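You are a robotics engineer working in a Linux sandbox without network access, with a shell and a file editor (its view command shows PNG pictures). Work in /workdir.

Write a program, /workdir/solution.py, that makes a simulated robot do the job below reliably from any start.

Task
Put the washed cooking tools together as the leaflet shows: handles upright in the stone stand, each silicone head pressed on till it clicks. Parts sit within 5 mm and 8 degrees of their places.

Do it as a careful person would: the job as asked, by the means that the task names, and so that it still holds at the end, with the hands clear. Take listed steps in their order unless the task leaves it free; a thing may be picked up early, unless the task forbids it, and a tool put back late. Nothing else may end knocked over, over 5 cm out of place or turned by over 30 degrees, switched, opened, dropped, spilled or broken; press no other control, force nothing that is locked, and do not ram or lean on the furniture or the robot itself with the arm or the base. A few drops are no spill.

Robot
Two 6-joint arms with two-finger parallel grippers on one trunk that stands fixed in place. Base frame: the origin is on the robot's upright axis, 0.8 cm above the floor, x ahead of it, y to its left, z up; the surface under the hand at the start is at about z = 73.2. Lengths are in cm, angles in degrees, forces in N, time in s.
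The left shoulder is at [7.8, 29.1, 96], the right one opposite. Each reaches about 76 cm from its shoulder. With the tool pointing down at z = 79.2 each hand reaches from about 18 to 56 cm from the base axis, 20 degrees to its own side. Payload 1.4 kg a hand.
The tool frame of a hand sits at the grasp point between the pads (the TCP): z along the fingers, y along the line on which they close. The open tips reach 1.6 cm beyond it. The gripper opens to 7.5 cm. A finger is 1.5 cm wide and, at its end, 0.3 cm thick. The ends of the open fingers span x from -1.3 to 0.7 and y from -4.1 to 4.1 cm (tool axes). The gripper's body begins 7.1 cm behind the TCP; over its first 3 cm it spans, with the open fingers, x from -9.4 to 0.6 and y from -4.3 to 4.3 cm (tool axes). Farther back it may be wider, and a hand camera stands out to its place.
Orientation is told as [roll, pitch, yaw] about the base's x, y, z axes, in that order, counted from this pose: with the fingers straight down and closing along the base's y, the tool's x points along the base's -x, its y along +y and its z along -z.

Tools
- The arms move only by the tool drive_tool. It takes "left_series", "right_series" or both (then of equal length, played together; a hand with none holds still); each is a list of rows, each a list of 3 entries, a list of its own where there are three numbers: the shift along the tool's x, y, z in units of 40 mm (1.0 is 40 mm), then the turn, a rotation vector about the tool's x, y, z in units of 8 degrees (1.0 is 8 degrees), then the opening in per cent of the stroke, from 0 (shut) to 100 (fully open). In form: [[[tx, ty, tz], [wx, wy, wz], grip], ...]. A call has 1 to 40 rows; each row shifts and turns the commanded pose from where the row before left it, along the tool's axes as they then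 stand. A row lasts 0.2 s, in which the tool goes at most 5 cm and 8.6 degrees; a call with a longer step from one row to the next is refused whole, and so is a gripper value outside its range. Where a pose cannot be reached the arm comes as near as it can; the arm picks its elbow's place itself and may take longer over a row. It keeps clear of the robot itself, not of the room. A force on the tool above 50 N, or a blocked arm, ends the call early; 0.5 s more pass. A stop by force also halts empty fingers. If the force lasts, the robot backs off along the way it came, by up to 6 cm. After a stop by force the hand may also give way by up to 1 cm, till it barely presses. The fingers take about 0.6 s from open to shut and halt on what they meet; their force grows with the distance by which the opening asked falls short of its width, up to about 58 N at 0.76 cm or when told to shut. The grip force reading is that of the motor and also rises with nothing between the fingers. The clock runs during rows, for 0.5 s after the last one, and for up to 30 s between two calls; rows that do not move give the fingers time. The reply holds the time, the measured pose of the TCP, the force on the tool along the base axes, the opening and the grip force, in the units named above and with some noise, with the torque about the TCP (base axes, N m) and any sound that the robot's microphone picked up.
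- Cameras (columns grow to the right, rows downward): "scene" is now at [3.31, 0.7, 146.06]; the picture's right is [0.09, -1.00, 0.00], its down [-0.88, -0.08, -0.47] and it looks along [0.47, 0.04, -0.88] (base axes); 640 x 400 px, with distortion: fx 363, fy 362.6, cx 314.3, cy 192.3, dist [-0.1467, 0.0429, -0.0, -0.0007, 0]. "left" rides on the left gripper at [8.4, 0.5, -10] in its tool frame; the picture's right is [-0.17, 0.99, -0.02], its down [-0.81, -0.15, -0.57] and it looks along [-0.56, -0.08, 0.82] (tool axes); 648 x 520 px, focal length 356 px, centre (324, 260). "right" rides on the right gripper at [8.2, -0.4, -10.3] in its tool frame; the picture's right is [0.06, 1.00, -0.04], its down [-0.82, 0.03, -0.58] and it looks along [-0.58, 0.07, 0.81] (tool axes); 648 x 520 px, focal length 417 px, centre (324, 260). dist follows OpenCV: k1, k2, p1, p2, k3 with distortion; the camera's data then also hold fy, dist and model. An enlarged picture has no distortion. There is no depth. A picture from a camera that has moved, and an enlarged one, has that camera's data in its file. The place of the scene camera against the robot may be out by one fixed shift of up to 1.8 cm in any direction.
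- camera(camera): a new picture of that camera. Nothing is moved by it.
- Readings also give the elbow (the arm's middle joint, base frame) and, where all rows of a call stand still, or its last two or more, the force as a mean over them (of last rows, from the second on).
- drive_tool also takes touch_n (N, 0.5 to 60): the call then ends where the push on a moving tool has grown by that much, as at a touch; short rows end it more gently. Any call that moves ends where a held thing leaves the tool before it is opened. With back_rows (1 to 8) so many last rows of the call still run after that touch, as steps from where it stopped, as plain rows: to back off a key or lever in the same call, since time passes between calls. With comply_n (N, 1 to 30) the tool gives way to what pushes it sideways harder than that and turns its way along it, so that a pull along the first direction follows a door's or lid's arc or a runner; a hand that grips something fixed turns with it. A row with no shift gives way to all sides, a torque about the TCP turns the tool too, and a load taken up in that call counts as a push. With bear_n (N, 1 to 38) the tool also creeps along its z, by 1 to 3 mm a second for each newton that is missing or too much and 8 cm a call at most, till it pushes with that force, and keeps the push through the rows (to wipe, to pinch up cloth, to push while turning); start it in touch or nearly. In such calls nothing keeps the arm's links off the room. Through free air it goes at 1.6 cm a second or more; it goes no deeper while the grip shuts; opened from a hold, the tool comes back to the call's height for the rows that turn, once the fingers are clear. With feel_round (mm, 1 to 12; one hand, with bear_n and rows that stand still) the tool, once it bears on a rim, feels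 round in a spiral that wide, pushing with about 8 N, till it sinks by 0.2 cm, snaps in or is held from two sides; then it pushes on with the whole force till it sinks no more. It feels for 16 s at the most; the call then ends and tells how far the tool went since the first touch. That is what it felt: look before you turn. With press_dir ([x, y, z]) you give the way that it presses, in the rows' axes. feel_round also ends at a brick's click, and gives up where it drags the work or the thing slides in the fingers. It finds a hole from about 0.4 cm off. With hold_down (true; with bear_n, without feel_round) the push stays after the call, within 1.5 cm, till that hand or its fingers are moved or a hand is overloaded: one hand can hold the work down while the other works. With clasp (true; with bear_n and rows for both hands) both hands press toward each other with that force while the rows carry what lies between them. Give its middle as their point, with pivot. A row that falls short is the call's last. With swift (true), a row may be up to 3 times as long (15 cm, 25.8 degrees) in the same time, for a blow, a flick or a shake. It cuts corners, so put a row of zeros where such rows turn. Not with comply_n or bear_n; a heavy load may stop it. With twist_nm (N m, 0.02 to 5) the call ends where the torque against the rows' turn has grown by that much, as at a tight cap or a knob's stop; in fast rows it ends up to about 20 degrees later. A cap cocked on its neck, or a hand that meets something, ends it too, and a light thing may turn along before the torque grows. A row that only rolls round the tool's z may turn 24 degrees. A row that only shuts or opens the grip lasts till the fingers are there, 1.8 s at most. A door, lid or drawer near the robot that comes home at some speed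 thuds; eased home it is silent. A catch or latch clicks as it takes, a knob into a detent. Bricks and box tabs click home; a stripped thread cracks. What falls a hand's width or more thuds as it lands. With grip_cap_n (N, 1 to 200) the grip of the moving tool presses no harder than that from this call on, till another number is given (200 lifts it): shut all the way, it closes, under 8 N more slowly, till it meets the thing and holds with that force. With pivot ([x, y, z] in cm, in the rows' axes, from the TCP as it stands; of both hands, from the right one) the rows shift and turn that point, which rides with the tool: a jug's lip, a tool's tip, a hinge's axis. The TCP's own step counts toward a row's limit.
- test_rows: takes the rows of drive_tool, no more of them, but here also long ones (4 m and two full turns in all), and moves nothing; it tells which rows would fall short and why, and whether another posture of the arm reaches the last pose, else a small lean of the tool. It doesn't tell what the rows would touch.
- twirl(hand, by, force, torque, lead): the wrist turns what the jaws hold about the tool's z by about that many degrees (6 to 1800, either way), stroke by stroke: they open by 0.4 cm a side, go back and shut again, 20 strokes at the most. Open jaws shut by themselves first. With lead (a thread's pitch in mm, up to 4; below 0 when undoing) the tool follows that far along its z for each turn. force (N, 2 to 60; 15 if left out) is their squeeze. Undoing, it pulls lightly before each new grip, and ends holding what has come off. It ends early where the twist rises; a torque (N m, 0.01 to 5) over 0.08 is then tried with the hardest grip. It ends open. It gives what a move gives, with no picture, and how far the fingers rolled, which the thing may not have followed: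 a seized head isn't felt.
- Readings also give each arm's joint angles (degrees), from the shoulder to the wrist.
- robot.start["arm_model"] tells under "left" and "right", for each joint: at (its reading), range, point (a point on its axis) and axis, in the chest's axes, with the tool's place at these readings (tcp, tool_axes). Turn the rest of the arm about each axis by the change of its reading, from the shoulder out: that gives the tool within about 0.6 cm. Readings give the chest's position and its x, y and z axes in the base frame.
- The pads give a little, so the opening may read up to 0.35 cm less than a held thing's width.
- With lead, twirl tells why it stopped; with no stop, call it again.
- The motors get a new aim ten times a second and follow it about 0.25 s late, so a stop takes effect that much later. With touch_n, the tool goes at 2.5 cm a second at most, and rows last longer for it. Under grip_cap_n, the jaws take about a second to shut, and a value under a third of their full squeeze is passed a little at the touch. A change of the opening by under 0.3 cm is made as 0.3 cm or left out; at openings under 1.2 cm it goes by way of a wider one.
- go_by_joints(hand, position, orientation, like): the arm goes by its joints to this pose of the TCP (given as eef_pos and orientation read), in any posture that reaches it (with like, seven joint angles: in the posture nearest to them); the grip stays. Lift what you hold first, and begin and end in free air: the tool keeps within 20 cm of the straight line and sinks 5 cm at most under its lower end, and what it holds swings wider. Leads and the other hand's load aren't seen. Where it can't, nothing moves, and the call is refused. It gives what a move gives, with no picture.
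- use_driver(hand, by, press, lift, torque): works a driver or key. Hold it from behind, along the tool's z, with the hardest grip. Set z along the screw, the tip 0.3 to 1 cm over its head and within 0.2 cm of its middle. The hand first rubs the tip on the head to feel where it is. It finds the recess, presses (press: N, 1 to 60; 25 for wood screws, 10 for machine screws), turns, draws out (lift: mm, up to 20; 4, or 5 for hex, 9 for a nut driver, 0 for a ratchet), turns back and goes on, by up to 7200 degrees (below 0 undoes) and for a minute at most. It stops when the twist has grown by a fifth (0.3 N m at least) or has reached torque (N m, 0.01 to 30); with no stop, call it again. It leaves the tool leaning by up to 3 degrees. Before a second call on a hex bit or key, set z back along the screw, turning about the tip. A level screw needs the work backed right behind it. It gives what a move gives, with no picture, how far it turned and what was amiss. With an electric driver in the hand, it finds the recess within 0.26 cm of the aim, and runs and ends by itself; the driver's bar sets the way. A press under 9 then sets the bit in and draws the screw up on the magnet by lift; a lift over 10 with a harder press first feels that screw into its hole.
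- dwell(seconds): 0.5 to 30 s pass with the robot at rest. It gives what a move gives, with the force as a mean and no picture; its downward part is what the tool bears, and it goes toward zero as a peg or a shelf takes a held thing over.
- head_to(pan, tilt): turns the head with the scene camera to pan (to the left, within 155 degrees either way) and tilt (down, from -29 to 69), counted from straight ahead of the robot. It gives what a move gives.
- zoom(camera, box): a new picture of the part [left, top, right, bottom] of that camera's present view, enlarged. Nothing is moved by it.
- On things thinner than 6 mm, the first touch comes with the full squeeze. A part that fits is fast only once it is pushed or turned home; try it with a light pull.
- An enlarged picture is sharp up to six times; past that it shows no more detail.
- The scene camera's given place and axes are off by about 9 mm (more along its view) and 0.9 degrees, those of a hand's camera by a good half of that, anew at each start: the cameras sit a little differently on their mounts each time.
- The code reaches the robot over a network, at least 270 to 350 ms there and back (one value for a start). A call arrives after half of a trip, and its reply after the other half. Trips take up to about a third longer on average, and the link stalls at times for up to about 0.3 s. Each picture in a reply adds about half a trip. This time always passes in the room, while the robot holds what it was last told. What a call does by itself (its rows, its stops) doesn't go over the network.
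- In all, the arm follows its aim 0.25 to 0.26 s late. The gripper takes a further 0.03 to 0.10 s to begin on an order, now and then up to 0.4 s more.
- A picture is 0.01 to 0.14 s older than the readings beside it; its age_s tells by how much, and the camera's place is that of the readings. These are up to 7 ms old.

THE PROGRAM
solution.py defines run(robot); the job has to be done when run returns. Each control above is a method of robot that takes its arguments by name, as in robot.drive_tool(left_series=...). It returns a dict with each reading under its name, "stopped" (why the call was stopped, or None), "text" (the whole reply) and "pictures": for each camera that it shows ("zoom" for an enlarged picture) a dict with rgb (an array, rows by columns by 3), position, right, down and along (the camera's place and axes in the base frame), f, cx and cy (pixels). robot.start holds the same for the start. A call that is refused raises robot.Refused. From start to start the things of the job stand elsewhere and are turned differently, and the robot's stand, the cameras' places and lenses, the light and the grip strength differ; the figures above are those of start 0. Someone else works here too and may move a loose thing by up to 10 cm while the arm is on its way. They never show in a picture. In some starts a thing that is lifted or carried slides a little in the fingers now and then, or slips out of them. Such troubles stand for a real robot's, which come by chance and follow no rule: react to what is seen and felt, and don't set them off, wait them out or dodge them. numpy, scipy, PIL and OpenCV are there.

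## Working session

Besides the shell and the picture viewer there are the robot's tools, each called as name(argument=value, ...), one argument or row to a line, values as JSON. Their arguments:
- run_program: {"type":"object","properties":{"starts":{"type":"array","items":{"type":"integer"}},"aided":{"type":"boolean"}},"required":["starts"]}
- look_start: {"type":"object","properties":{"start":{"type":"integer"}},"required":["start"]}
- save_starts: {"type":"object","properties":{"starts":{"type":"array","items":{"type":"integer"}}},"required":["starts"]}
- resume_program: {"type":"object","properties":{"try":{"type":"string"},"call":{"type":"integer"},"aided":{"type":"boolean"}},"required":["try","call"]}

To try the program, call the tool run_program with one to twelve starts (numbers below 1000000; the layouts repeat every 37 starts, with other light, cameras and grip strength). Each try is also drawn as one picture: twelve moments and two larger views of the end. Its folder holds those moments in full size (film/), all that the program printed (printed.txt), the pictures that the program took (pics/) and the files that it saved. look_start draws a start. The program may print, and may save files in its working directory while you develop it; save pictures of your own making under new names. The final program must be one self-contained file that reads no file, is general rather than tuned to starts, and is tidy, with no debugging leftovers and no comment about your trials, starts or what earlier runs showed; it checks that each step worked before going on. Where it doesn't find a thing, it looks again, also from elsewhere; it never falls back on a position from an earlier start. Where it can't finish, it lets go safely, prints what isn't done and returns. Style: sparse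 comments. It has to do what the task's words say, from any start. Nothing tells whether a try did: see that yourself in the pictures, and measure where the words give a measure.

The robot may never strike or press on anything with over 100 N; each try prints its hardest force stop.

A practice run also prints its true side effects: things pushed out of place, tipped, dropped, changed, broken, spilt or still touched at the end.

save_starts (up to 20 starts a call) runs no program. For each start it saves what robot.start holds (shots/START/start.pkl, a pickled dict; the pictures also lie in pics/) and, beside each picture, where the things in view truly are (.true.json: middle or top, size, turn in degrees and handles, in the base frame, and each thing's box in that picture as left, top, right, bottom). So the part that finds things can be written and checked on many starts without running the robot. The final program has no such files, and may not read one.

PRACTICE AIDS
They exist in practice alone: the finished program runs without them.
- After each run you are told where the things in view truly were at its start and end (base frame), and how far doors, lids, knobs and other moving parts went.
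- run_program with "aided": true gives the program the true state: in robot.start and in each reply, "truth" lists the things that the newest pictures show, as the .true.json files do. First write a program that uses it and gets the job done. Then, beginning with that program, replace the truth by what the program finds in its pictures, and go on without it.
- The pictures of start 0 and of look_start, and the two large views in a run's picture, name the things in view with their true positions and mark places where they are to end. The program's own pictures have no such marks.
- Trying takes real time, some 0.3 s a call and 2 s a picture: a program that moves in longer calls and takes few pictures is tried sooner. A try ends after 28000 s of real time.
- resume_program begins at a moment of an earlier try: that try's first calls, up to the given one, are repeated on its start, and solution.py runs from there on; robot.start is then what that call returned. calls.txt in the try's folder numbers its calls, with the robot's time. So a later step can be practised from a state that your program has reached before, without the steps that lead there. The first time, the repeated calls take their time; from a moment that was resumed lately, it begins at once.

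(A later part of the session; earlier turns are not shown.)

View /workdir/view/a.png

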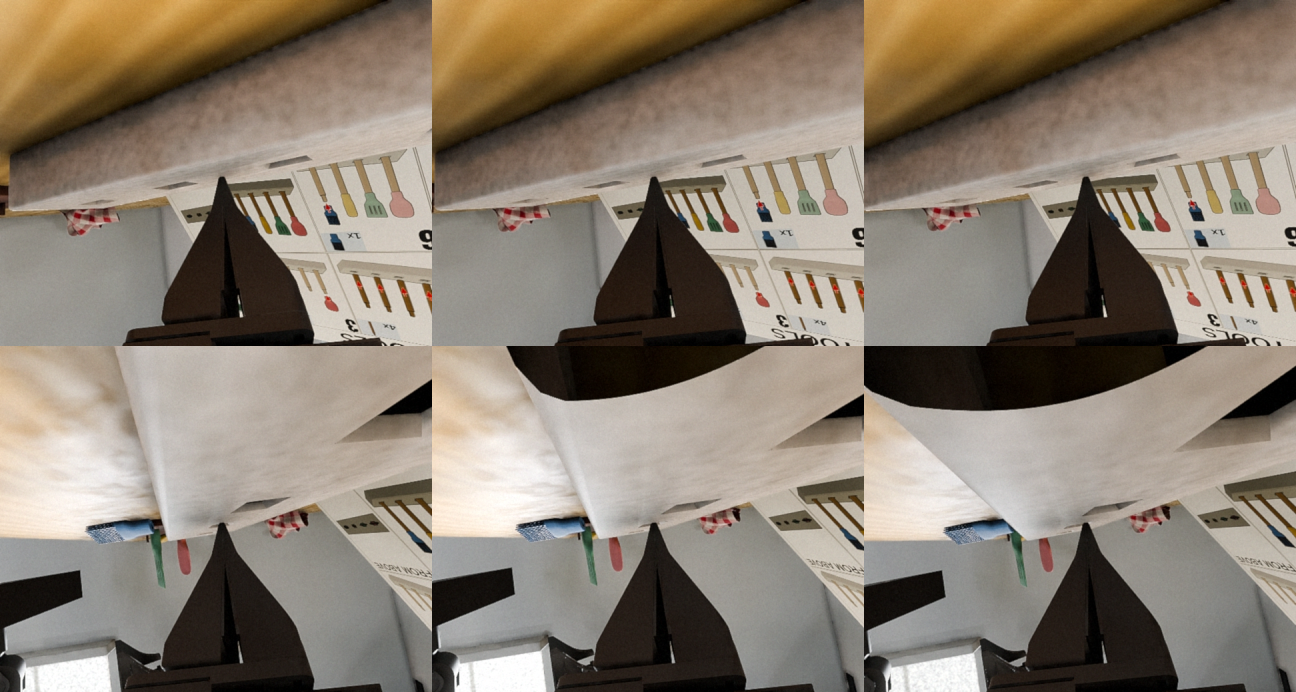

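```bash
cd /workdir && ls -la . src dev runs | head -100 && cat src/kin.py src/view.py
```

```text
.:
total 48
drwxr-xr-x  9 agent agent 4096 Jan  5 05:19 .
drwxr-xr-x 22 root  root  4096 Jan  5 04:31 ..
drwxr-xr-x  2 agent agent 4096 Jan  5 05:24 dev
drwxr-xr-x  2 agent agent 4096 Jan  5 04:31 pics
drwxr-xr-x 13 agent agent 4096 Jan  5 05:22 runs
drwxr-xr-x 22 agent agent 4096 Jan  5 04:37 shots
-rw-r--r--  1 agent agent 8168 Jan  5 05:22 solution.py
drwxr-xr-x  2 agent agent 4096 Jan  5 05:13 src
drwxr-xr-x  3 agent agent 4096 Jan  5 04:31 start0
drwxr-xr-x  2 agent agent 4096 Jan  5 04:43 view

dev:
total 98164
drwxr-xr-x 2 agent agent      4096 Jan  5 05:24 .
drwxr-xr-x 9 agent agent      4096 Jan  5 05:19 ..
-rw-r--r-- 1 agent agent 100431508 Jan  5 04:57 cal0.pkl
-rw-r--r-- 1 agent agent      4762 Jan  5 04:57 cal0.py
-rw-r--r-- 1 agent agent      1853 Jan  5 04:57 cal1.py
-rw-r--r-- 1 agent agent       765 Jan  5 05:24 cal2.py
-rw-r--r-- 1 agent agent      1545 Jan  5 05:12 col.py
-rw-r--r-- 1 agent agent       720 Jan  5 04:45 e1.py
-rw-r--r-- 1 agent agent      1557 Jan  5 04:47 e2.py
-rw-r--r-- 1 agent agent      3585 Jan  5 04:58 e3.py
-rw-r--r-- 1 agent agent      1817 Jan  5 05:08 e4.py
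-rw-r--r-- 1 agent agent      2336 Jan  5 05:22 e5.py
-rw-r--r-- 1 agent agent      2251 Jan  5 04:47 exp_base.py
-rw-r--r-- 1 agent agent      4084 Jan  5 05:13 fing.py
-rw-r--r-- 1 agent agent      1286 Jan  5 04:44 kin0.py
-rw-r--r-- 1 agent agent       598 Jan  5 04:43 mont.py
-rw-r--r-- 1 agent agent      1447 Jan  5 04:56 reach.py
-rw-r--r-- 1 agent agent      5217 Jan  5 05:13 shape.py
-rw-r--r-- 1 agent agent       349 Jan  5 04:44 t1.py
-rw-r--r-- 1 agent agent       658 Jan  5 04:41 tab.py

runs:
total 52
drwxr-xr-x 13 agent agent 4096 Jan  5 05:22 .
drwxr-xr-x  9 agent agent 4096 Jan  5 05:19 ..
drwxr-xr-x  3 agent agent 4096 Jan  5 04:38 002_start1
drwxr-xr-x  4 agent agent 4096 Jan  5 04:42 003_start5
drwxr-xr-x  4 agent agent 4096 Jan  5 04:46 004_start5
drwxr-xr-x  4 agent agent 4096 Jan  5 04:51 005_start0
drwxr-xr-x  4 agent agent 4096 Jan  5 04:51 005_start1
drwxr-xr-x  4 agent agent 4096 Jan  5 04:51 005_start2
drwxr-xr-x  4 agent agent 4096 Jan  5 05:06 006_start0
drwxr-xr-x  4 agent agent 4096 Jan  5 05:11 007_start0
drwxr-xr-x  4 agent agent 4096 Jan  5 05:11 007_start1
drwxr-xr-x  4 agent agent 4096 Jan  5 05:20 008_start0
drwxr-xr-x  4 agent agent 4096 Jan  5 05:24 009_start0

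src:
total 20
drwxr-xr-x 2 agent agent 4096 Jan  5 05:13 .
drwxr-xr-x 9 agent agent 4096 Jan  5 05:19 ..
-rw-r--r-- 1 agent agent 3581 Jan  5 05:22 kin.py
-rw-r--r-- 1 agent agent 8122 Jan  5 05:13 view.py
import numpy as np
from scipy.spatial.transform import Rotation

SIDE = {"left": 1.0, "right": -1.0}
DOWN = np.diag([-1.0, 1.0, -1.0])
UP = np.array([0.0, 0.0, 1.0])
LIMITS = np.array([[-148, 173], [-88, 118], [14, 175], [-88, 88], [2, 178], [-118, 118]], float)


def unit(v):
    v = np.asarray(v, float)
    return v / np.linalg.norm(v)


def rot(v):
    return Rotation.from_rotvec(v).as_matrix()


def turn(axis, degrees):
    return rot(unit(axis) * np.radians(degrees))


def rotvec(R):
    return Rotation.from_matrix(R).as_rotvec()


def pose(R=np.eye(3), p=(0, 0, 0)):
    T = np.eye(4)
    T[:3, :3], T[:3, 3] = R, p
    return T


def inv(T):
    return pose(T[:3, :3].T, -T[:3, :3].T @ T[:3, 3])


def apply(T, points):
    return np.asarray(points, float) @ T[:3, :3].T + T[:3, 3]


def links(hand, q):
    """Shoulder, elbow, two wrist points and the tool pose."""
    s = SIDE[hand]
    a = np.radians(q)
    out = np.array([np.cos(a[0]), -s * np.sin(a[0]), 0.0])
    side = np.array([-out[1], out[0], 0.0])
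    shoulder = np.array([6.0, 30.0 * s, 96.0]) + 2.0 * out
    elbow = shoulder + 26.4 * (np.sin(a[1]) * out + np.cos(a[1]) * UP)
    b = a[1] + a[2] - np.pi / 2
    wrist = elbow + (24.5 * np.cos(b) + 6.0 * np.sin(b)) * out + (6.0 * np.cos(b) - 24.5 * np.sin(b)) * UP
    b += a[3]
    d, u = np.cos(b) * out - np.sin(b) * UP, np.sin(b) * out + np.cos(b) * UP
    ball = wrist + 7.4 * d
    c, r = s * (a[4] - np.pi / 2), -s * a[5]
    z, y = np.cos(c) * d + np.sin(c) * side, np.cos(c) * side - np.sin(c) * d
    x, y = -np.cos(r) * u + np.sin(r) * y, np.sin(r) * u + np.cos(r) * y
    return shoulder, elbow, wrist, ball, pose(np.column_stack([x, y, z]), ball + 16.63 * z + 4.4 * x)


def fk(hand, q):
    return links(hand, q)[4]


def ik(hand, T):
    """Joint angles for a tool pose and their least distance from a limit (below 0: out of reach)."""
    s = SIDE[hand]
    x, z = T[:3, 0], T[:3, 2]
    ball = T[:3, 3] - 16.63 * z - 4.4 * x - np.array([6.0, 30.0 * s, 96.0])
    radius = np.hypot(ball[0], ball[1]) + 1e-9
    out = np.array([ball[0] / radius, ball[1] / radius, 0.0])
    side = np.array([-out[1], out[0], 0.0])
    c = np.arcsin(np.clip(z @ side, -1, 1))
    b = np.arctan2(-z[2], z @ out)
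    d, u = np.cos(b) * out - np.sin(b) * UP, np.sin(b) * out + np.cos(b) * UP
    r = np.arctan2(x @ (np.cos(c) * side - np.sin(c) * d), -x @ u)
    wr, wz = radius - 2.0 - 7.4 * np.cos(b), ball[2] + 7.4 * np.sin(b)
    fore = np.hypot(24.5, 6.0)
    cosine = (wr * wr + wz * wz - 26.4 ** 2 - fore ** 2) / (2 * 26.4 * fore)
    bend = np.arccos(np.clip(cosine, -1, 1))
    q2 = np.arctan2(wr, wz) - np.arctan2(fore * np.sin(bend), 26.4 + fore * np.cos(bend))
    q3 = bend + np.arctan2(6.0, 24.5)
    q = np.degrees([-s * np.arctan2(out[1], out[0]), q2, q3, b - q2 - q3 + np.pi / 2, np.pi / 2 + s * c, -s * r])
    margin = min((q - LIMITS[:, 0]).min(), (LIMITS[:, 1] - q).min())
    return q, (margin if cosine < 1 else min(margin, 0) - 100 * (cosine - 1))


def read_pose(reply, hand):
    R = Rotation.from_euler("xyz", reply[hand + "_orientation"], degrees=True).as_matrix()
    return pose(R @ DOWN, reply[hand + "_eef_pos"])


def read_joints(reply, hand):
    return np.delete(np.array(reply[hand + "_joint angles"], float), 2)


def jacobian(hand, q):
    """Shift (cm) and turn (rad) of the tool along the base axes for a degree of each joint."""
    T = fk(hand, q)
    moved = [fk(hand, q + 0.01 * step) for step in np.eye(6)]
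    return np.array([np.r_[M[:3, 3] - T[:3, 3], rotvec(M[:3, :3] @ T[:3, :3].T)] for M in moved]).T / 0.01
from kin import *
import cv2

# Hue span (degrees) and least strength of each colour, in log(R/G), log(G/B).
HUES = {"pink": (-50, 26, 0.22), "green": (110, 178, 0.14), "yellow": (54, 96, 0.22),
        "blue": (186, 245, 0.14), "handle": (15, 80, 0.0)}


def camera_pose(picture):
    u, _, v = np.linalg.svd(np.column_stack([picture["right"], picture["down"], picture["along"]]))
    return pose(u @ v, picture["position"])


def chroma(rgb):
    log = np.log(rgb + 6.0)
    return log[..., :2] - log[..., 1:]


def ramp(x, low, high):
    return np.clip((x - low) / (high - low), 0.0, 1.0)


def sample(image, points):
    points = np.asarray(points, np.float32)
    return cv2.remap(image, points, None, cv2.INTER_LINEAR, borderMode=cv2.BORDER_REPLICATE)


class View:
    """A picture free of distortion, with its camera's data."""

    def __init__(self, picture, camera, cast=(0.0, 0.0)):
        self.camera, self.nominal, self.f = camera, camera_pose(picture), picture["f"]
        self.centre = np.array([picture["cx"], picture["cy"]]) - 0.5
        rgb = np.ascontiguousarray(picture["rgb"][..., :3])
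        if "dist" in picture:
            K = np.array([[self.f, 0, self.centre[0]], [0, self.f, self.centre[1]], [0, 0, 1]])
            rgb = cv2.undistort(rgb, K, np.array(picture["dist"], float))
        self.rgb = cv2.GaussianBlur(rgb.astype(np.float32), (0, 0), 0.7)
        self.size = np.array(rgb.shape[1::-1])
        self.lab = cv2.cvtColor((self.rgb / 255.0) ** 0.8, cv2.COLOR_RGB2Lab) * np.float32([0.6, 1.0, 1.0])
        self.cast = np.float32(cast)
        self.maps = {}

    def project(self, points):
        return points[..., :2] / np.maximum(points[..., 2:], 0.5) * self.f + self.centre

    def ray(self, pixel):
        return np.append((np.asarray(pixel) - self.centre) / self.f, 1.0)

    def shows(self, pixels, border=4):
        return ((pixels > border) & (pixels < self.size - 1 - border)).all(-1)

    def likeness(self, kind):
        """How well each pixel's colour suits that kind of thing, from 0 to 1."""
        if kind not in self.maps:
            rgb = cv2.GaussianBlur(self.rgb, (0, 0), 1.0)
            c, light = chroma(rgb) - self.cast, rgb.mean(2)
            strength = np.hypot(c[..., 0], c[..., 1])
            if kind in HUES:
                low, high, least = HUES[kind]
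                off = abs((np.degrees(np.arctan2(c[..., 1], c[..., 0])) - (low + high) / 2 + 180) % 360 - 180)
                like = ramp(off - (high - low) / 2, 10, 0)
                if kind == "handle":
                    like = np.maximum(like * ramp(strength, 0.04, 0.12), ramp(light, 200, 230)) * ramp(light, 25, 60)
                else:
                    like *= ramp(strength * (1 + 1.5 * ramp(light, 150, 230)), least / 2, least)
            else:
                like = ramp(strength, 0.45, 0.25)
            self.maps[kind] = like.astype(np.float32)
        return self.maps[kind]

    def responses(self, kind, shrink):
        """Edge strength with that colour inside, for 16 outward directions, in a shrunk picture."""
        if (kind, shrink) not in self.maps:
            lab, like = (cv2.resize(a, None, fx=1 / shrink, fy=1 / shrink, interpolation=cv2.INTER_AREA)
                         for a in (self.lab, self.likeness(kind)))
            gx, gy = cv2.Scharr(lab, -1, 1, 0) / 16, cv2.Scharr(lab, -1, 0, 1) / 16
            xx, xy, yy = (gx * gx).sum(2), (gx * gy).sum(2), (gy * gy).sum(2)
            maps = []
            for k in range(16):
                c, s = np.float32(np.cos(k * np.pi / 8)), np.float32(np.sin(k * np.pi / 8))
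                across = np.maximum(c * c * xx + 2 * c * s * xy + s * s * yy, 0)
                edge = np.maximum(np.sqrt(across) - 1.3 * np.sqrt(np.maximum(xx + yy - across, 0)) - 1, 0)
                inner = cv2.warpAffine(like, np.float32([[1, 0, 1.7 * c], [0, 1, 1.7 * s]]), like.shape[::-1])
                edge = edge / (edge + 5) * (0.1 + 0.9 * inner)
                maps.append(0.3 * edge + 0.7 * cv2.dilate(edge, np.ones((3, 3))))
            self.maps[kind, shrink] = np.array(maps)
        return self.maps[kind, shrink]

    def slide(self, kind, pixels, normals, reach, shrink):
        """Scores of an outline for all shifts within reach, and those shifts."""
        maps, r = self.responses(kind, shrink), int(np.ceil(reach / shrink))
        cells = np.round((pixels + 0.5) / shrink - 0.5).astype(int)
        ways = np.round(np.arctan2(normals[:, 1], normals[:, 0]) * 8 / np.pi).astype(int) % 16
        total = np.zeros((2 * r + 1, 2 * r + 1), np.float32)
        for (x, y), way in zip(cells.tolist(), ways.tolist()):
            x0, y0 = max(x - r, 0), max(y - r, 0)
            patch = maps[way, y0:max(y + r + 1, 0), x0:max(x + r + 1, 0)]
            total[y0 - y + r:y0 - y + r + patch.shape[0], x0 - x + r:x0 - x + r + patch.shape[1]] += patch
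        steps = np.arange(-r, r + 1) * shrink
        return total / max(len(cells), 1), np.stack(np.meshgrid(steps, steps), -1)

    def edges(self, kind, pixels, normals, reach):
        """Offset along each normal to the likeliest edge, and how clear that edge is."""
        steps = np.arange(-2 * int(reach) - 8, 2 * int(reach) + 9) / 2
        lines = pixels[:, None] + steps[:, None] * normals[:, None]
        along = (normals[:, ::-1] * [1, -1])[:, None]
        profile = sum(sample(self.lab, lines + k * along) for k in (-2, 0, 2)) / 3
        slope = np.linalg.norm(profile[:, 8:-4] - profile[:, 4:-8], axis=2)
        steps = steps[6:-6]
        score = slope / (slope + 6) * np.exp(-0.5 * (steps / reach) ** 2)
        if kind:
            like = sample(self.likeness(kind), lines)
            score *= (0.15 + 0.85 * like[:, :-12]) * (1 - 0.35 * like[:, 12:])
        peak = (slope[:, 1:-1] >= slope[:, :-2]) & (slope[:, 1:-1] >= slope[:, 2:])
        i, j = np.arange(len(pixels)), (score[:, 1:-1] * peak).argmax(1) + 1
        a, b, c = slope[i, j - 1], slope[i, j], slope[i, j + 1]
        offset = steps[j] + 0.25 * np.clip((c - a) / np.maximum(2 * b - a - c, 1e-6), -1, 1)
        clear = ramp(b, 1.5, 6.0) * peak[i, j - 1]
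        return offset, clear * (0.3 + 0.7 * like[i, j] if kind else 1.0)


def outline(view, T, solid, count=160):
    """Points on a solid's silhouette: vertex pairs, weights between them and outward normals."""
    vertices, pieces = solid
    seen = apply(T, vertices)
    U = view.project(seen)
    starts, ends = [], []
    mask = np.zeros(view.size[::-1], np.uint8)
    for piece in pieces:
        if seen[piece, 2].min() > 2.0:
            hull = piece[cv2.convexHull(np.float32(U[piece]), returnPoints=False).ravel()]
            cv2.fillConvexPoly(mask, np.int32(np.clip(U[hull], -2e4, 2e4) * 16), 1, shift=4)
            starts.append(hull)
            ends.append(np.append(hull[1:], hull[0]))
    if not starts:
        return np.zeros(0, int), np.zeros(0, int), np.zeros((0, 1)), np.zeros((0, 2))
    a, b = np.concatenate(starts), np.concatenate(ends)
    length = np.linalg.norm(U[b] - U[a], axis=1) + 1e-9
    run = np.cumsum(length)
    at = np.arange(0.0, run[-1], max(2.0, run[-1] / 3000))
    e = np.searchsorted(run, at)
    a, b, w = a[e], b[e], (1 - (run[e] - at) / length[e])[:, None]
    normals = (U[b] - U[a])[:, ::-1] * [1, -1] / length[e, None]
    probe = view.project(seen[a] * (1 - w) + seen[b] * w) + 1.8 * normals
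    keep = np.flatnonzero(view.shows(probe))
    cell = np.round(probe[keep]).astype(int)
    keep = keep[mask[cell[:, 1], cell[:, 0]] == 0]
    if len(keep) > count:
        keep = keep[np.linspace(0, len(keep) - 1, count).astype(int)]
    return a[keep], b[keep], w[keep], normals[keep]


def loft(rings):
    """A solid as vertices and convex pieces, one between each two rings."""
    n = len(rings[0])
    return np.vstack(rings), [np.arange(i * n, (i + 2) * n) for i in range(len(rings) - 1)]


def ring(z, width, thickness, squareness):
    t = np.arange(24) * np.pi / 12
    c, s = (np.sign(v) * np.abs(np.round(v, 9)) ** (2 / squareness) for v in (np.cos(t), np.sin(t)))
    return np.column_stack([c * width / 2, s * thickness / 2, np.full(24, z)])
```

```bash
cd /workdir && cat dev/exp_base.py dev/e5.py dev/mont.py && cat shots/0/pics/000_scene.true.json | head -c 3000
```

```text
import pickle, time, cv2, os
np.set_printoptions(precision=2,suppress=True,linewidth=170)
class A:
    def __init__(s,robot,hand):
        s.r=robot;s.h=hand;s.cmd=read_pose(robot.start,hand);s.g=100;s.last=robot.start
    def rows(s,Ts):
        rows=[];c=s.cmd
        for T in Ts:
            D=inv(c)@T;rows.append([(D[:3,3]/4).tolist(),(np.degrees(rotvec(D[:3,:3]))/8).tolist(),s.g]);c=T
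        return rows
    def play(s,Ts,**k):
        for i in range(0,len(Ts),40):
            s.last=s.r.drive_tool(**{s.h+'_series':s.rows(Ts[i:i+40])},**k);s.cmd=Ts[i:i+40][-1]
        return s.last
    def joint(s,T,cm=2.5,deg=6):
        q0=ik(s.h,s.cmd)[0];q1,m=ik(s.h,T)
        assert m>0,(q1,m)
        n=1
        while True:
            Ts=[s.cmd]+[fk(s.h,q0+(q1-q0)*(i+1)/n) for i in range(n)]
            Ds=[inv(a)@b for a,b in zip(Ts,Ts[1:])]
            if all(np.linalg.norm(D[:3,3])<cm and np.degrees(np.linalg.norm(rotvec(D[:3,:3])))<deg for D in Ds):break
            n+=1
        return s.play(Ts[1:])
    def shift(s,v,n=1,**k):
        return s.play([pose(s.cmd[:3,:3],s.cmd[:3,3]+np.array(v)*(i+1)/n) for i in range(n)],**k)
    def rep(s,tag=''):
        T=read_pose(s.last,s.h)
        print(tag,s.last['time_s'],'p',T[:3,3],'dp',T[:3,3]-s.cmd[:3,3],'dq',ik(s.h,T)[0]-ik(s.h,s.cmd)[0],'F',s.last[s.h+'_contact_force'],s.last['stopped'] or '')
def tool(p,r=0,pi=0,y=0):
    return pose(Rotation.from_euler('xyz',[r,pi,y],degrees=True).as_matrix()@DOWN,p)
LOG=[]
def keep(r,tag):
    LOG.append((tag,{k:v for k,v in r.items() if k!='text'}));return r
def dump():
    pickle.dump(LOG,open('log.pkl','wb'))
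def campose(p): 
    u,_,v=np.linalg.svd(np.column_stack([p['right'],p['down'],p['along']]))
    return pose(u@v,p['position'])
def proj(p,X):
    c=apply(inv(campose(p)),np.atleast_2d(X));x=c[:,:2]/c[:,2:]
    if 'dist' in p:
        r2=(x*x).sum(1,keepdims=True);x=x*(1+p['dist'][0]*r2+p['dist'][1]*r2*r2)
    return x*p['f']+[p['cx'],p['cy']]
def zoomat(robot,cam,p,X,half):
    u=proj(p,X)[0];w=half*p['f']/apply(inv(campose(p)),X)[2];h=w*p['rgb'].shape[0]/p['rgb'].shape[1]
    H,W=p['rgb'].shape[:2]
    return robot.zoom(camera=cam,box=[float(max(0,u[0]-w)),float(max(0,u[1]-h)),float(min(W,u[0]+w)),float(min(H,u[1]+h))])
OFF={'left':np.array([-0.43,0.82,-0.69,0.01,-1.45,-2.12]),'right':np.array([-0.74,0.25,0.05,0.82,-0.78,4.7])}
def cmdof(h,T): 
    q,m=ik(h,T);assert m>0,(q,m);return fk(h,q-OFF[h])
def run(robot):
    sc=robot.start['pictures']['scene']
    L,R=A(robot,'left'),A(robot,'right')
    R.joint(tool([24,-42,99],y=-20))
    for T in [tool([49.5,0,79.5],0,-45,-30),tool([49.5,0,79.5],0,-50,-85)]:
        L.g=0;L.joint(cmdof('left',pose(p=UP*8)@T));L.shift([0,0,-8],5);L.shift([0,0,-.9],3);L.shift([0,0,0],2)
        q0=ik('left',read_pose(L.last,'left'))[0];J=jacobian('left',q0)*57.3;J[:3]/=100;c=ik('left',L.cmd)[0];T0=read_pose(L.last,'left');K=np.array([200,200,200,10,10,10])/57.3
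        for i in range(9):
            q=ik('left',read_pose(L.last,'left'))[0];T1=read_pose(L.last,'left')
            W=np.r_[L.last['left_contact_force'],L.last['left_moment']];print('dp',T1[:3,3]-T0[:3,3],'dq',q-c,'tau',J.T@W,'F',W[:3],L.last['stopped'] or '')
            keep(robot.camera(camera='left'),'press');LOG[-1][1].update(read=L.last,cmd=L.cmd,tau=J.T@W)
            if i==8 or np.linalg.norm(T1[:3,3]-T0[:3,3])>1.5: break
            e=np.r_[T0[:2,3]-T1[:2,3],0,rotvec(T0[:3,:3]@T1[:3,:3].T)]
            c=c+J.T@[0,0,-3,0,0,0]/K+.7*np.linalg.solve(jacobian('left',q0),e);L.joint(fk('left',c),.7);L.shift([0,0,0],2)
        L.joint(fk('left',q0),1);L.shift([0,0,12],6)
    best=None
    for i in range(4000):
        TL=pose(Rotation.random(random_state=i).as_matrix(),[36,0,98]);ml=ik('left',TL)[1]
        if ml<5: continue
        for b in (90,270):
            TR=TL@pose(p=[0,0,.5])@pose(turn([0,1,0],90)@turn([0,0,1],b))@pose(turn([0,1,0],-30));m=min([ml]+[ik('right',TR@pose(p=[0,0,-d]))[1] for d in(2,12)])
            if (best is None or m>best[0]): best=(m,TR,TL)
    print(best[0]);_,TR,TL=best;L.g=35;L.joint(cmdof('left',TL));R.g=30;R.joint(cmdof('right',TR@pose(p=[0,0,-14])))
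    for d in [10,8,7,6,5.5]:
        rows=R.rows([cmdof('right',TR@pose(p=[0,0,-d]))]);print(robot.test_rows(right_series=rows)['text'])
        R.joint(cmdof('right',TR@pose(p=[0,0,-d])),1);R.rep(d);L.last=R.last;L.rep('  L')
    for d in [5,4,3,2,1,0,-2]: print(d,robot.test_rows(right_series=R.rows([cmdof('right',TR@pose(p=[0,0,-d]))]))['text'])
    zoomat(robot,'scene',sc,TL[:3,3],20)
    R.joint(cmdof('right',TR@pose(p=[0,0,-12])));dump()
import cv2,numpy as np,sys
def mont(ims,cols,w=None):
    ims=[cv2.imread(i) if isinstance(i,str) else i for i in ims]
    if w: ims=[cv2.resize(i,(w,int(i.shape[0]*w/i.shape[1])),interpolation=cv2.INTER_AREA) for i in ims]
    H=max(i.shape[0] for i in ims);W=max(i.shape[1] for i in ims)
    rows=(len(ims)+cols-1)//cols
    o=np.zeros((rows*H,cols*W,3),np.uint8)
    for k,i in enumerate(ims):
        o[k//cols*H:k//cols*H+i.shape[0],k%cols*W:k%cols*W+i.shape[1]]=i
    return o
if __name__=='__main__':
    cv2.imwrite(sys.argv[1],mont(sys.argv[4:],int(sys.argv[2]),int(sys.argv[3]) or None))
{"time_s": 0.0, "things": [{"name": "stone utensil stand", "centre": [50.0, -0.1, 75.3], "size": [30.8, 8.2, 4.3], "yaw": -101.0, "tilt": 0, "foot_top_z": [73.2, 77.5], "box": [267, 126, 401, 191]}, {"name": "beech handle", "centre": [39.7, 44.1, 76.1], "size": [1.9, 1.2, 19.3], "yaw": -56.0, "tilt": 90, "foot_top_z": [75.5, 76.7], "box": [131, 148, 160, 213]}, {"name": "beech handle", "centre": [44.1, 39.5, 76.1], "size": [1.9, 1.2, 19.3], "yaw": -74.0, "tilt": 90, "foot_top_z": [75.5, 76.7], "box": [162, 132, 173, 201]}, {"name": "beech handle", "centre": [45.6, 35.3, 76.1], "size": [1.9, 1.2, 19.3], "yaw": -71.0, "tilt": 90, "foot_top_z": [75.5, 76.7], "box": [180, 129, 193, 183]}, {"name": "beech handle", "centre": [45.8, 29.0, 76.1], "size":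 [1.9, 1.2, 19.3], "yaw": -84.0, "tilt": 90, "foot_top_z": [75.5, 76.7], "box": [202, 161, 216, 198]}, {"name": "pink spatula head", "centre": [40.9, -42.5, 79.4], "size": [6.0, 1.6, 10.1], "yaw": 56.0, "tilt": 0, "foot_top_z": [74.4, 84.5], "box": [504, 183, 540, 213]}, {"name": "green turner head", "centre": [38.4, -28.4, 79.5], "size": [6.0, 1.6, 10.1], "yaw": -114.0, "tilt": 0, "foot_top_z": [74.4, 84.6], "box": [448, 187, 482, 218]}, {"name": "yellow scraper head", "centre": [40.0, -38.7, 75.0], "size": [3.4, 1.6, 10.0], "yaw": 124.0, "tilt": 96, "foot_top_z": [73.7, 76.3], "box": [479, 192, 516, 230]}, {"name": "blue brush head", "centre": [35.5, -21.1, 74.6], "size": [4.3, 1.6, 8.9], "yaw": -86.0, "tilt": 90, "foot_top_z": [72.8, 76.3], "box": [413, 203, 434, 243]}, {"name": "pegged drying board", "centre": [40.7, -34.5, 74.6], "size": [18.5, 18.5, 2.9], "yaw": -114.0, "tilt": 0, "foot_top_z": [73.2, 76.1], "box": [430, 163, 518, 260]}, {"name": "ribbed drying board", "centre": [44.2, 37.6, 74.3], "size": [20.0, 22.3, 2.3], "yaw": -67.0, "tilt": 0, "foot_top_z": [73.2, 75.5], "box": [135, 131, 227, 222]}, {"name": "leaflet", "centre": [70.9, 0.9, 86.4], "size": [42.0, 19.3, 26.5], "yaw": -84.0, "tilt": 0, "foot_top_z": [73.2, 99.7], "box": [243, 1, 436, 127]}]}
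```

```bash
cd /workdir && rm dev/cal0.pkl; python dev/mont.py view/a.png 2 640 start0/pics/000_scene.png shots/1/pics/000_scene.png shots/2/pics/000_scene.png shots/3/pics/000_scene.png shots/4/pics/000_scene.png shots/5/pics/000_scene.png; ls runs/005_start0 runs/005_start0/pics | head -40; cat dev/tab.py; python dev/tab.py | head -60
```

```text
runs/005_start0:
calls.txt
film
film.png
log.pkl
pics
printed.txt
solution.py

runs/005_start0/pics:
000_left.json
000_left.png
000_right.json
000_right.png
000_scene.json
000_scene.png
004_scene.json
004_scene.png
005_zoom.json
005_zoom.png
007_left.json
007_left.png
009_left.json
009_left.png
012_left.json
012_left.png
014_left.json
014_left.png
018_left.json
018_left.png
022_left.json
022_left.png
026_left.json
026_left.png
029_left.json
029_left.png
033_left.json
033_left.png
037_left.json
037_left.png
import json,glob,pickle,sys
for s in range(20):
    th={}
    for c in ['scene','left','right']:
        for t in json.load(open(f'shots/{s}/pics/000_{c}.true.json'))['things']:
            th[(t['name'],tuple(t['centre']))]=t
    d=pickle.load(open(f'shots/{s}/start.pkl','rb'))
    print('==',s,d['left_eef_pos'],d['right_eef_pos'],d['head pan, tilt'],[round(d['pictures'][c]['f']) for c in ['scene','left','right']])
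    for k,t in sorted(th.items()):
        print('  ',t['name'][:14].ljust(14),t['centre'],t['size'],t['yaw'],t['tilt'],t['foot_top_z'],{a:b for a,b in t.items() if a not in('name','centre','size','yaw','tilt','foot_top_z','box')} or '')
== 0 [29.11, 16.32, 98.7] [31.5, -11.03, 99.29] [5.1, 61.6] [363, 356, 417]
   beech handle   [39.7, 44.1, 76.1] [1.9, 1.2, 19.3] -56.0 90 [75.5, 76.7] 
   beech handle   [44.1, 39.5, 76.1] [1.9, 1.2, 19.3] -74.0 90 [75.5, 76.7] 
   beech handle   [45.6, 35.3, 76.1] [1.9, 1.2, 19.3] -71.0 90 [75.5, 76.7] 
   beech handle   [45.8, 29.0, 76.1] [1.9, 1.2, 19.3] -84.0 90 [75.5, 76.7] 
   blue brush hea [35.5, -21.1, 74.6] [4.3, 1.6, 8.9] -86.0 90 [72.8, 76.3] 
   green turner h [38.4, -28.4, 79.5] [6.0, 1.6, 10.1] -114.0 0 [74.4, 84.6] 
   leaflet        [70.9, 0.9, 86.4] [42.0, 19.3, 26.5] -84.0 0 [73.2, 99.7] 
   pegged drying  [40.7, -34.5, 74.6] [18.5, 18.5, 2.9] -114.0 0 [73.2, 76.1] 
   pink spatula h [40.9, -42.5, 79.4] [6.0, 1.6, 10.1] 56.0 0 [74.4, 84.5] 
   ribbed drying  [44.2, 37.6, 74.3] [20.0, 22.3, 2.3] -67.0 0 [73.2, 75.5] 
   stone utensil  [50.0, -0.1, 75.3] [30.8, 8.2, 4.3] -101.0 0 [73.2, 77.5] 
   yellow scraper [40.0, -38.7, 75.0] [3.4, 1.6, 10.0] 124.0 96 [73.7, 76.3] 
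== 1 [33.98, 20.07, 97.78] [26.98, -45.39, 101.64] [3.9, 58.2] [352, 357, 371]
   beech handle   [44.7, 31.2, 77.2] [1.7, 1.1, 17.5] -88.0 90 [76.7, 77.8] 
   beech handle   [45.2, 36.9, 77.2] [1.7, 1.1, 17.5] 78.0 90 [76.7, 77.8] 
   beech handle   [46.1, 41.2, 77.2] [1.7, 1.1, 17.5] 78.0 90 [76.7, 77.8] 
   beech handle   [47.0, 45.5, 77.2] [1.7, 1.1, 17.5] 78.0 90 [76.7, 77.8] 
   blue brush hea [48.0, -34.1, 76.3] [3.9, 1.4, 8.1] 164.0 90 [75.4, 77.2] 
   green turner h [42.7, -22.3, 80.2] [5.4, 1.4, 9.1] -85.0 0 [75.6, 84.9] 
   pegged drying  [47.3, -26.1, 75.8] [16.7, 16.7, 2.6] -85.0 0 [74.5, 77.1] 
   pink spatula h [51.8, -29.9, 80.2] [5.4, 1.4, 9.1] 95.0 0 [75.6, 84.7] 
   ribbed drying  [46.2, 38.8, 75.6] [19.1, 23.7, 2.2] -102.0 0 [74.5, 76.7] 
   stone utensil  [48.0, -1.0, 76.5] [27.8, 7.4, 3.9] -52.0 0 [74.5, 78.4] 
   yellow scraper [57.7, -28.8, 75.8] [3.1, 1.4, 9.0] -67.0 83 [74.5, 77.0] 
== 2 [29.74, 15.43, 96.96] [31.45, -11.19, 96.99] [10.7, 61.2] [372, 351, 356]
   beech handle   [43.2, 27.0, 76.3] [1.9, 1.2, 19.0] -98.0 90 [75.7, 76.9] 
   beech handle   [44.1, 31.9, 76.3] [1.9, 1.2, 19.0] -92.0 90 [75.7, 76.9] 
   beech handle   [44.5, 37.2, 76.3] [1.9, 1.2, 19.0] -96.0 90 [75.7, 76.9] 
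   beech handle   [46.1, 42.5, 76.3] [1.9, 1.2, 19.0] -93.0 90 [75.7, 76.9] 
   blue brush hea [46.6, -30.2, 75.5] [4.2, 1.5, 8.8] 177.0 92 [74.5, 76.5] 
   green turner h [38.8, -24.0, 79.7] [5.9, 1.5, 9.9] -65.0 0 [74.7, 84.8] 
   pegged drying  [44.8, -26.3, 74.9] [18.2, 18.2, 2.8] -65.0 0 [73.5, 76.3] 
   pink spatula h [52.0, -27.2, 79.7] [5.9, 1.5, 9.9] 118.0 0 [74.7, 84.6] 
   ribbed drying  [44.6, 34.8, 74.6] [20.5, 23.6, 2.2] -96.0 0 [73.5, 75.7] 
   stone utensil  [42.8, 6.5, 75.6] [30.3, 8.1, 4.2] 171.0 0 [73.5, 77.8] 
   yellow scraper [45.9, -17.0, 75.3] [3.3, 1.5, 9.8] 92.0 96 [74.0, 76.6] 
== 3 [34.53, 19.34, 97.61] [28.01, -43.12, 100.71] [10.4, 62.0] [319, 375, 420]
   beech handle   [45.5, 44.1, 77.0] [1.9, 1.2, 18.8] -72.0 90 [76.4, 77.6] 
   beech handle   [48.0, 40.0, 77.0] [1.9, 1.2, 18.8] -69.0 90 [76.4, 77.6] 
   beech handle   [50.6, 35.1, 77.0] [1.9, 1.2, 18.8] -64.0 90 [76.4, 77.6] 
   beech handle   [51.5, 31.1, 77.0] [1.9, 1.2, 18.8] -62.0 90 [76.4, 77.6] 
   blue brush hea [57.5, -27.1, 75.5] [4.2, 1.5, 8.7] -154.0 90 [73.8, 77.2] 
   green turner h [38.8, -19.3, 80.4] [5.8, 1.5, 9.8] -68.0 0 [75.4, 85.3] 
   pegged drying  [44.7, -21.8, 75.6] [18.0, 18.0, 2.8] -68.0 0 [74.2, 77.0] 
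   pink spatula h [52.4, -22.1, 80.3] [5.8, 1.5, 9.8] 115.0 0 [75.4, 85.2] 
   ribbed drying  [48.8, 37.0, 75.3] [18.9, 21.8, 2.2] -62.0 0 [74.2, 76.4] 
   stone utensil  [44.3, 7.9, 76.3] [30.0, 8.0, 4.2] 25.0 0 [74.2, 78.4] 
   yellow scraper [43.6, -11.9, 75.9] [3.3, 1.5, 9.7] -104.0 98 [74.4, 77.3] 
== 4 [33.06, 21.8, 97.82] [29.63, -40.52, 97.6] [19.2, 59.0] [349, 412, 411]
   beech handle   [44.3, 37.5, 77.1] [2.0, 1.2, 19.6] -108.0 90 [76.5, 77.7] 
   beech handle   [48.4, 41.8, 77.1] [2.0, 1.2, 19.6] -112.0 90 [76.5, 77.7] 
   beech handle   [49.7, 47.5, 77.1] [2.0, 1.2, 19.6] -111.0 90 [76.5, 77.7] 
   beech handle   [51.5, 52.4, 77.1] [2.0, 1.2, 19.6] -103.0 90 [76.5, 77.7] 
   blue brush hea [39.3, -16.8, 76.2] [4.4, 1.6, 9.1] -127.0 95 [75.0, 77.5] 
   green turner h [44.8, -15.0, 80.7] [6.0, 1.6, 10.2] -127.0 0 [75.6, 85.9] 
   pegged drying  [45.7, -21.5, 75.8] [18.7, 18.7, 2.9] -127.0 0 [74.3, 77.2] 
   pink spatula h [46.6, -28.1, 80.7] [6.0, 1.6, 10.2] 55.0 0 [75.6, 85.8] 
   ribbed drying  [48.1, 45.8, 75.4] [20.6, 21.3, 2.2] -110.0 0 [74.3, 76.5] 
   stone utensil  [48.3, 9.3, 76.5] [31.2, 8.3, 4.4] -35.0 0 [74.3, 78.7] Traceback (most recent call last):
  File "/workdir/dev/tab.py", line 10, in <module>
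    print('  ',t['name'][:14].ljust(14),t['centre'],t['size'],t['yaw'],t['tilt'],t['foot_top_z'],{a:b for a,b in t.items() if a not in('name','centre','size','yaw','tilt','foot_top_z','box')} or '')
    ~~~~~^^^^^^^^^^^^^^^^^^^^^^^^^^^^^^^^^^^^^^^^^^^^^^^^^^^^^^^^^^^^^^^^^^^^^^^^^^^^^^^^^^^^^^^^^^^^^^^^^^^^^^^^^^^^^^^^^^^^^^^^^^^^^^^^^^^^^^^^^^^^^^^^^^^^^^^^^^^^^^^^^^^^^^^^^^^^^^^^^^^^^^^^^^^^^
BrokenPipeError: [Errno 32] Broken pipe
```

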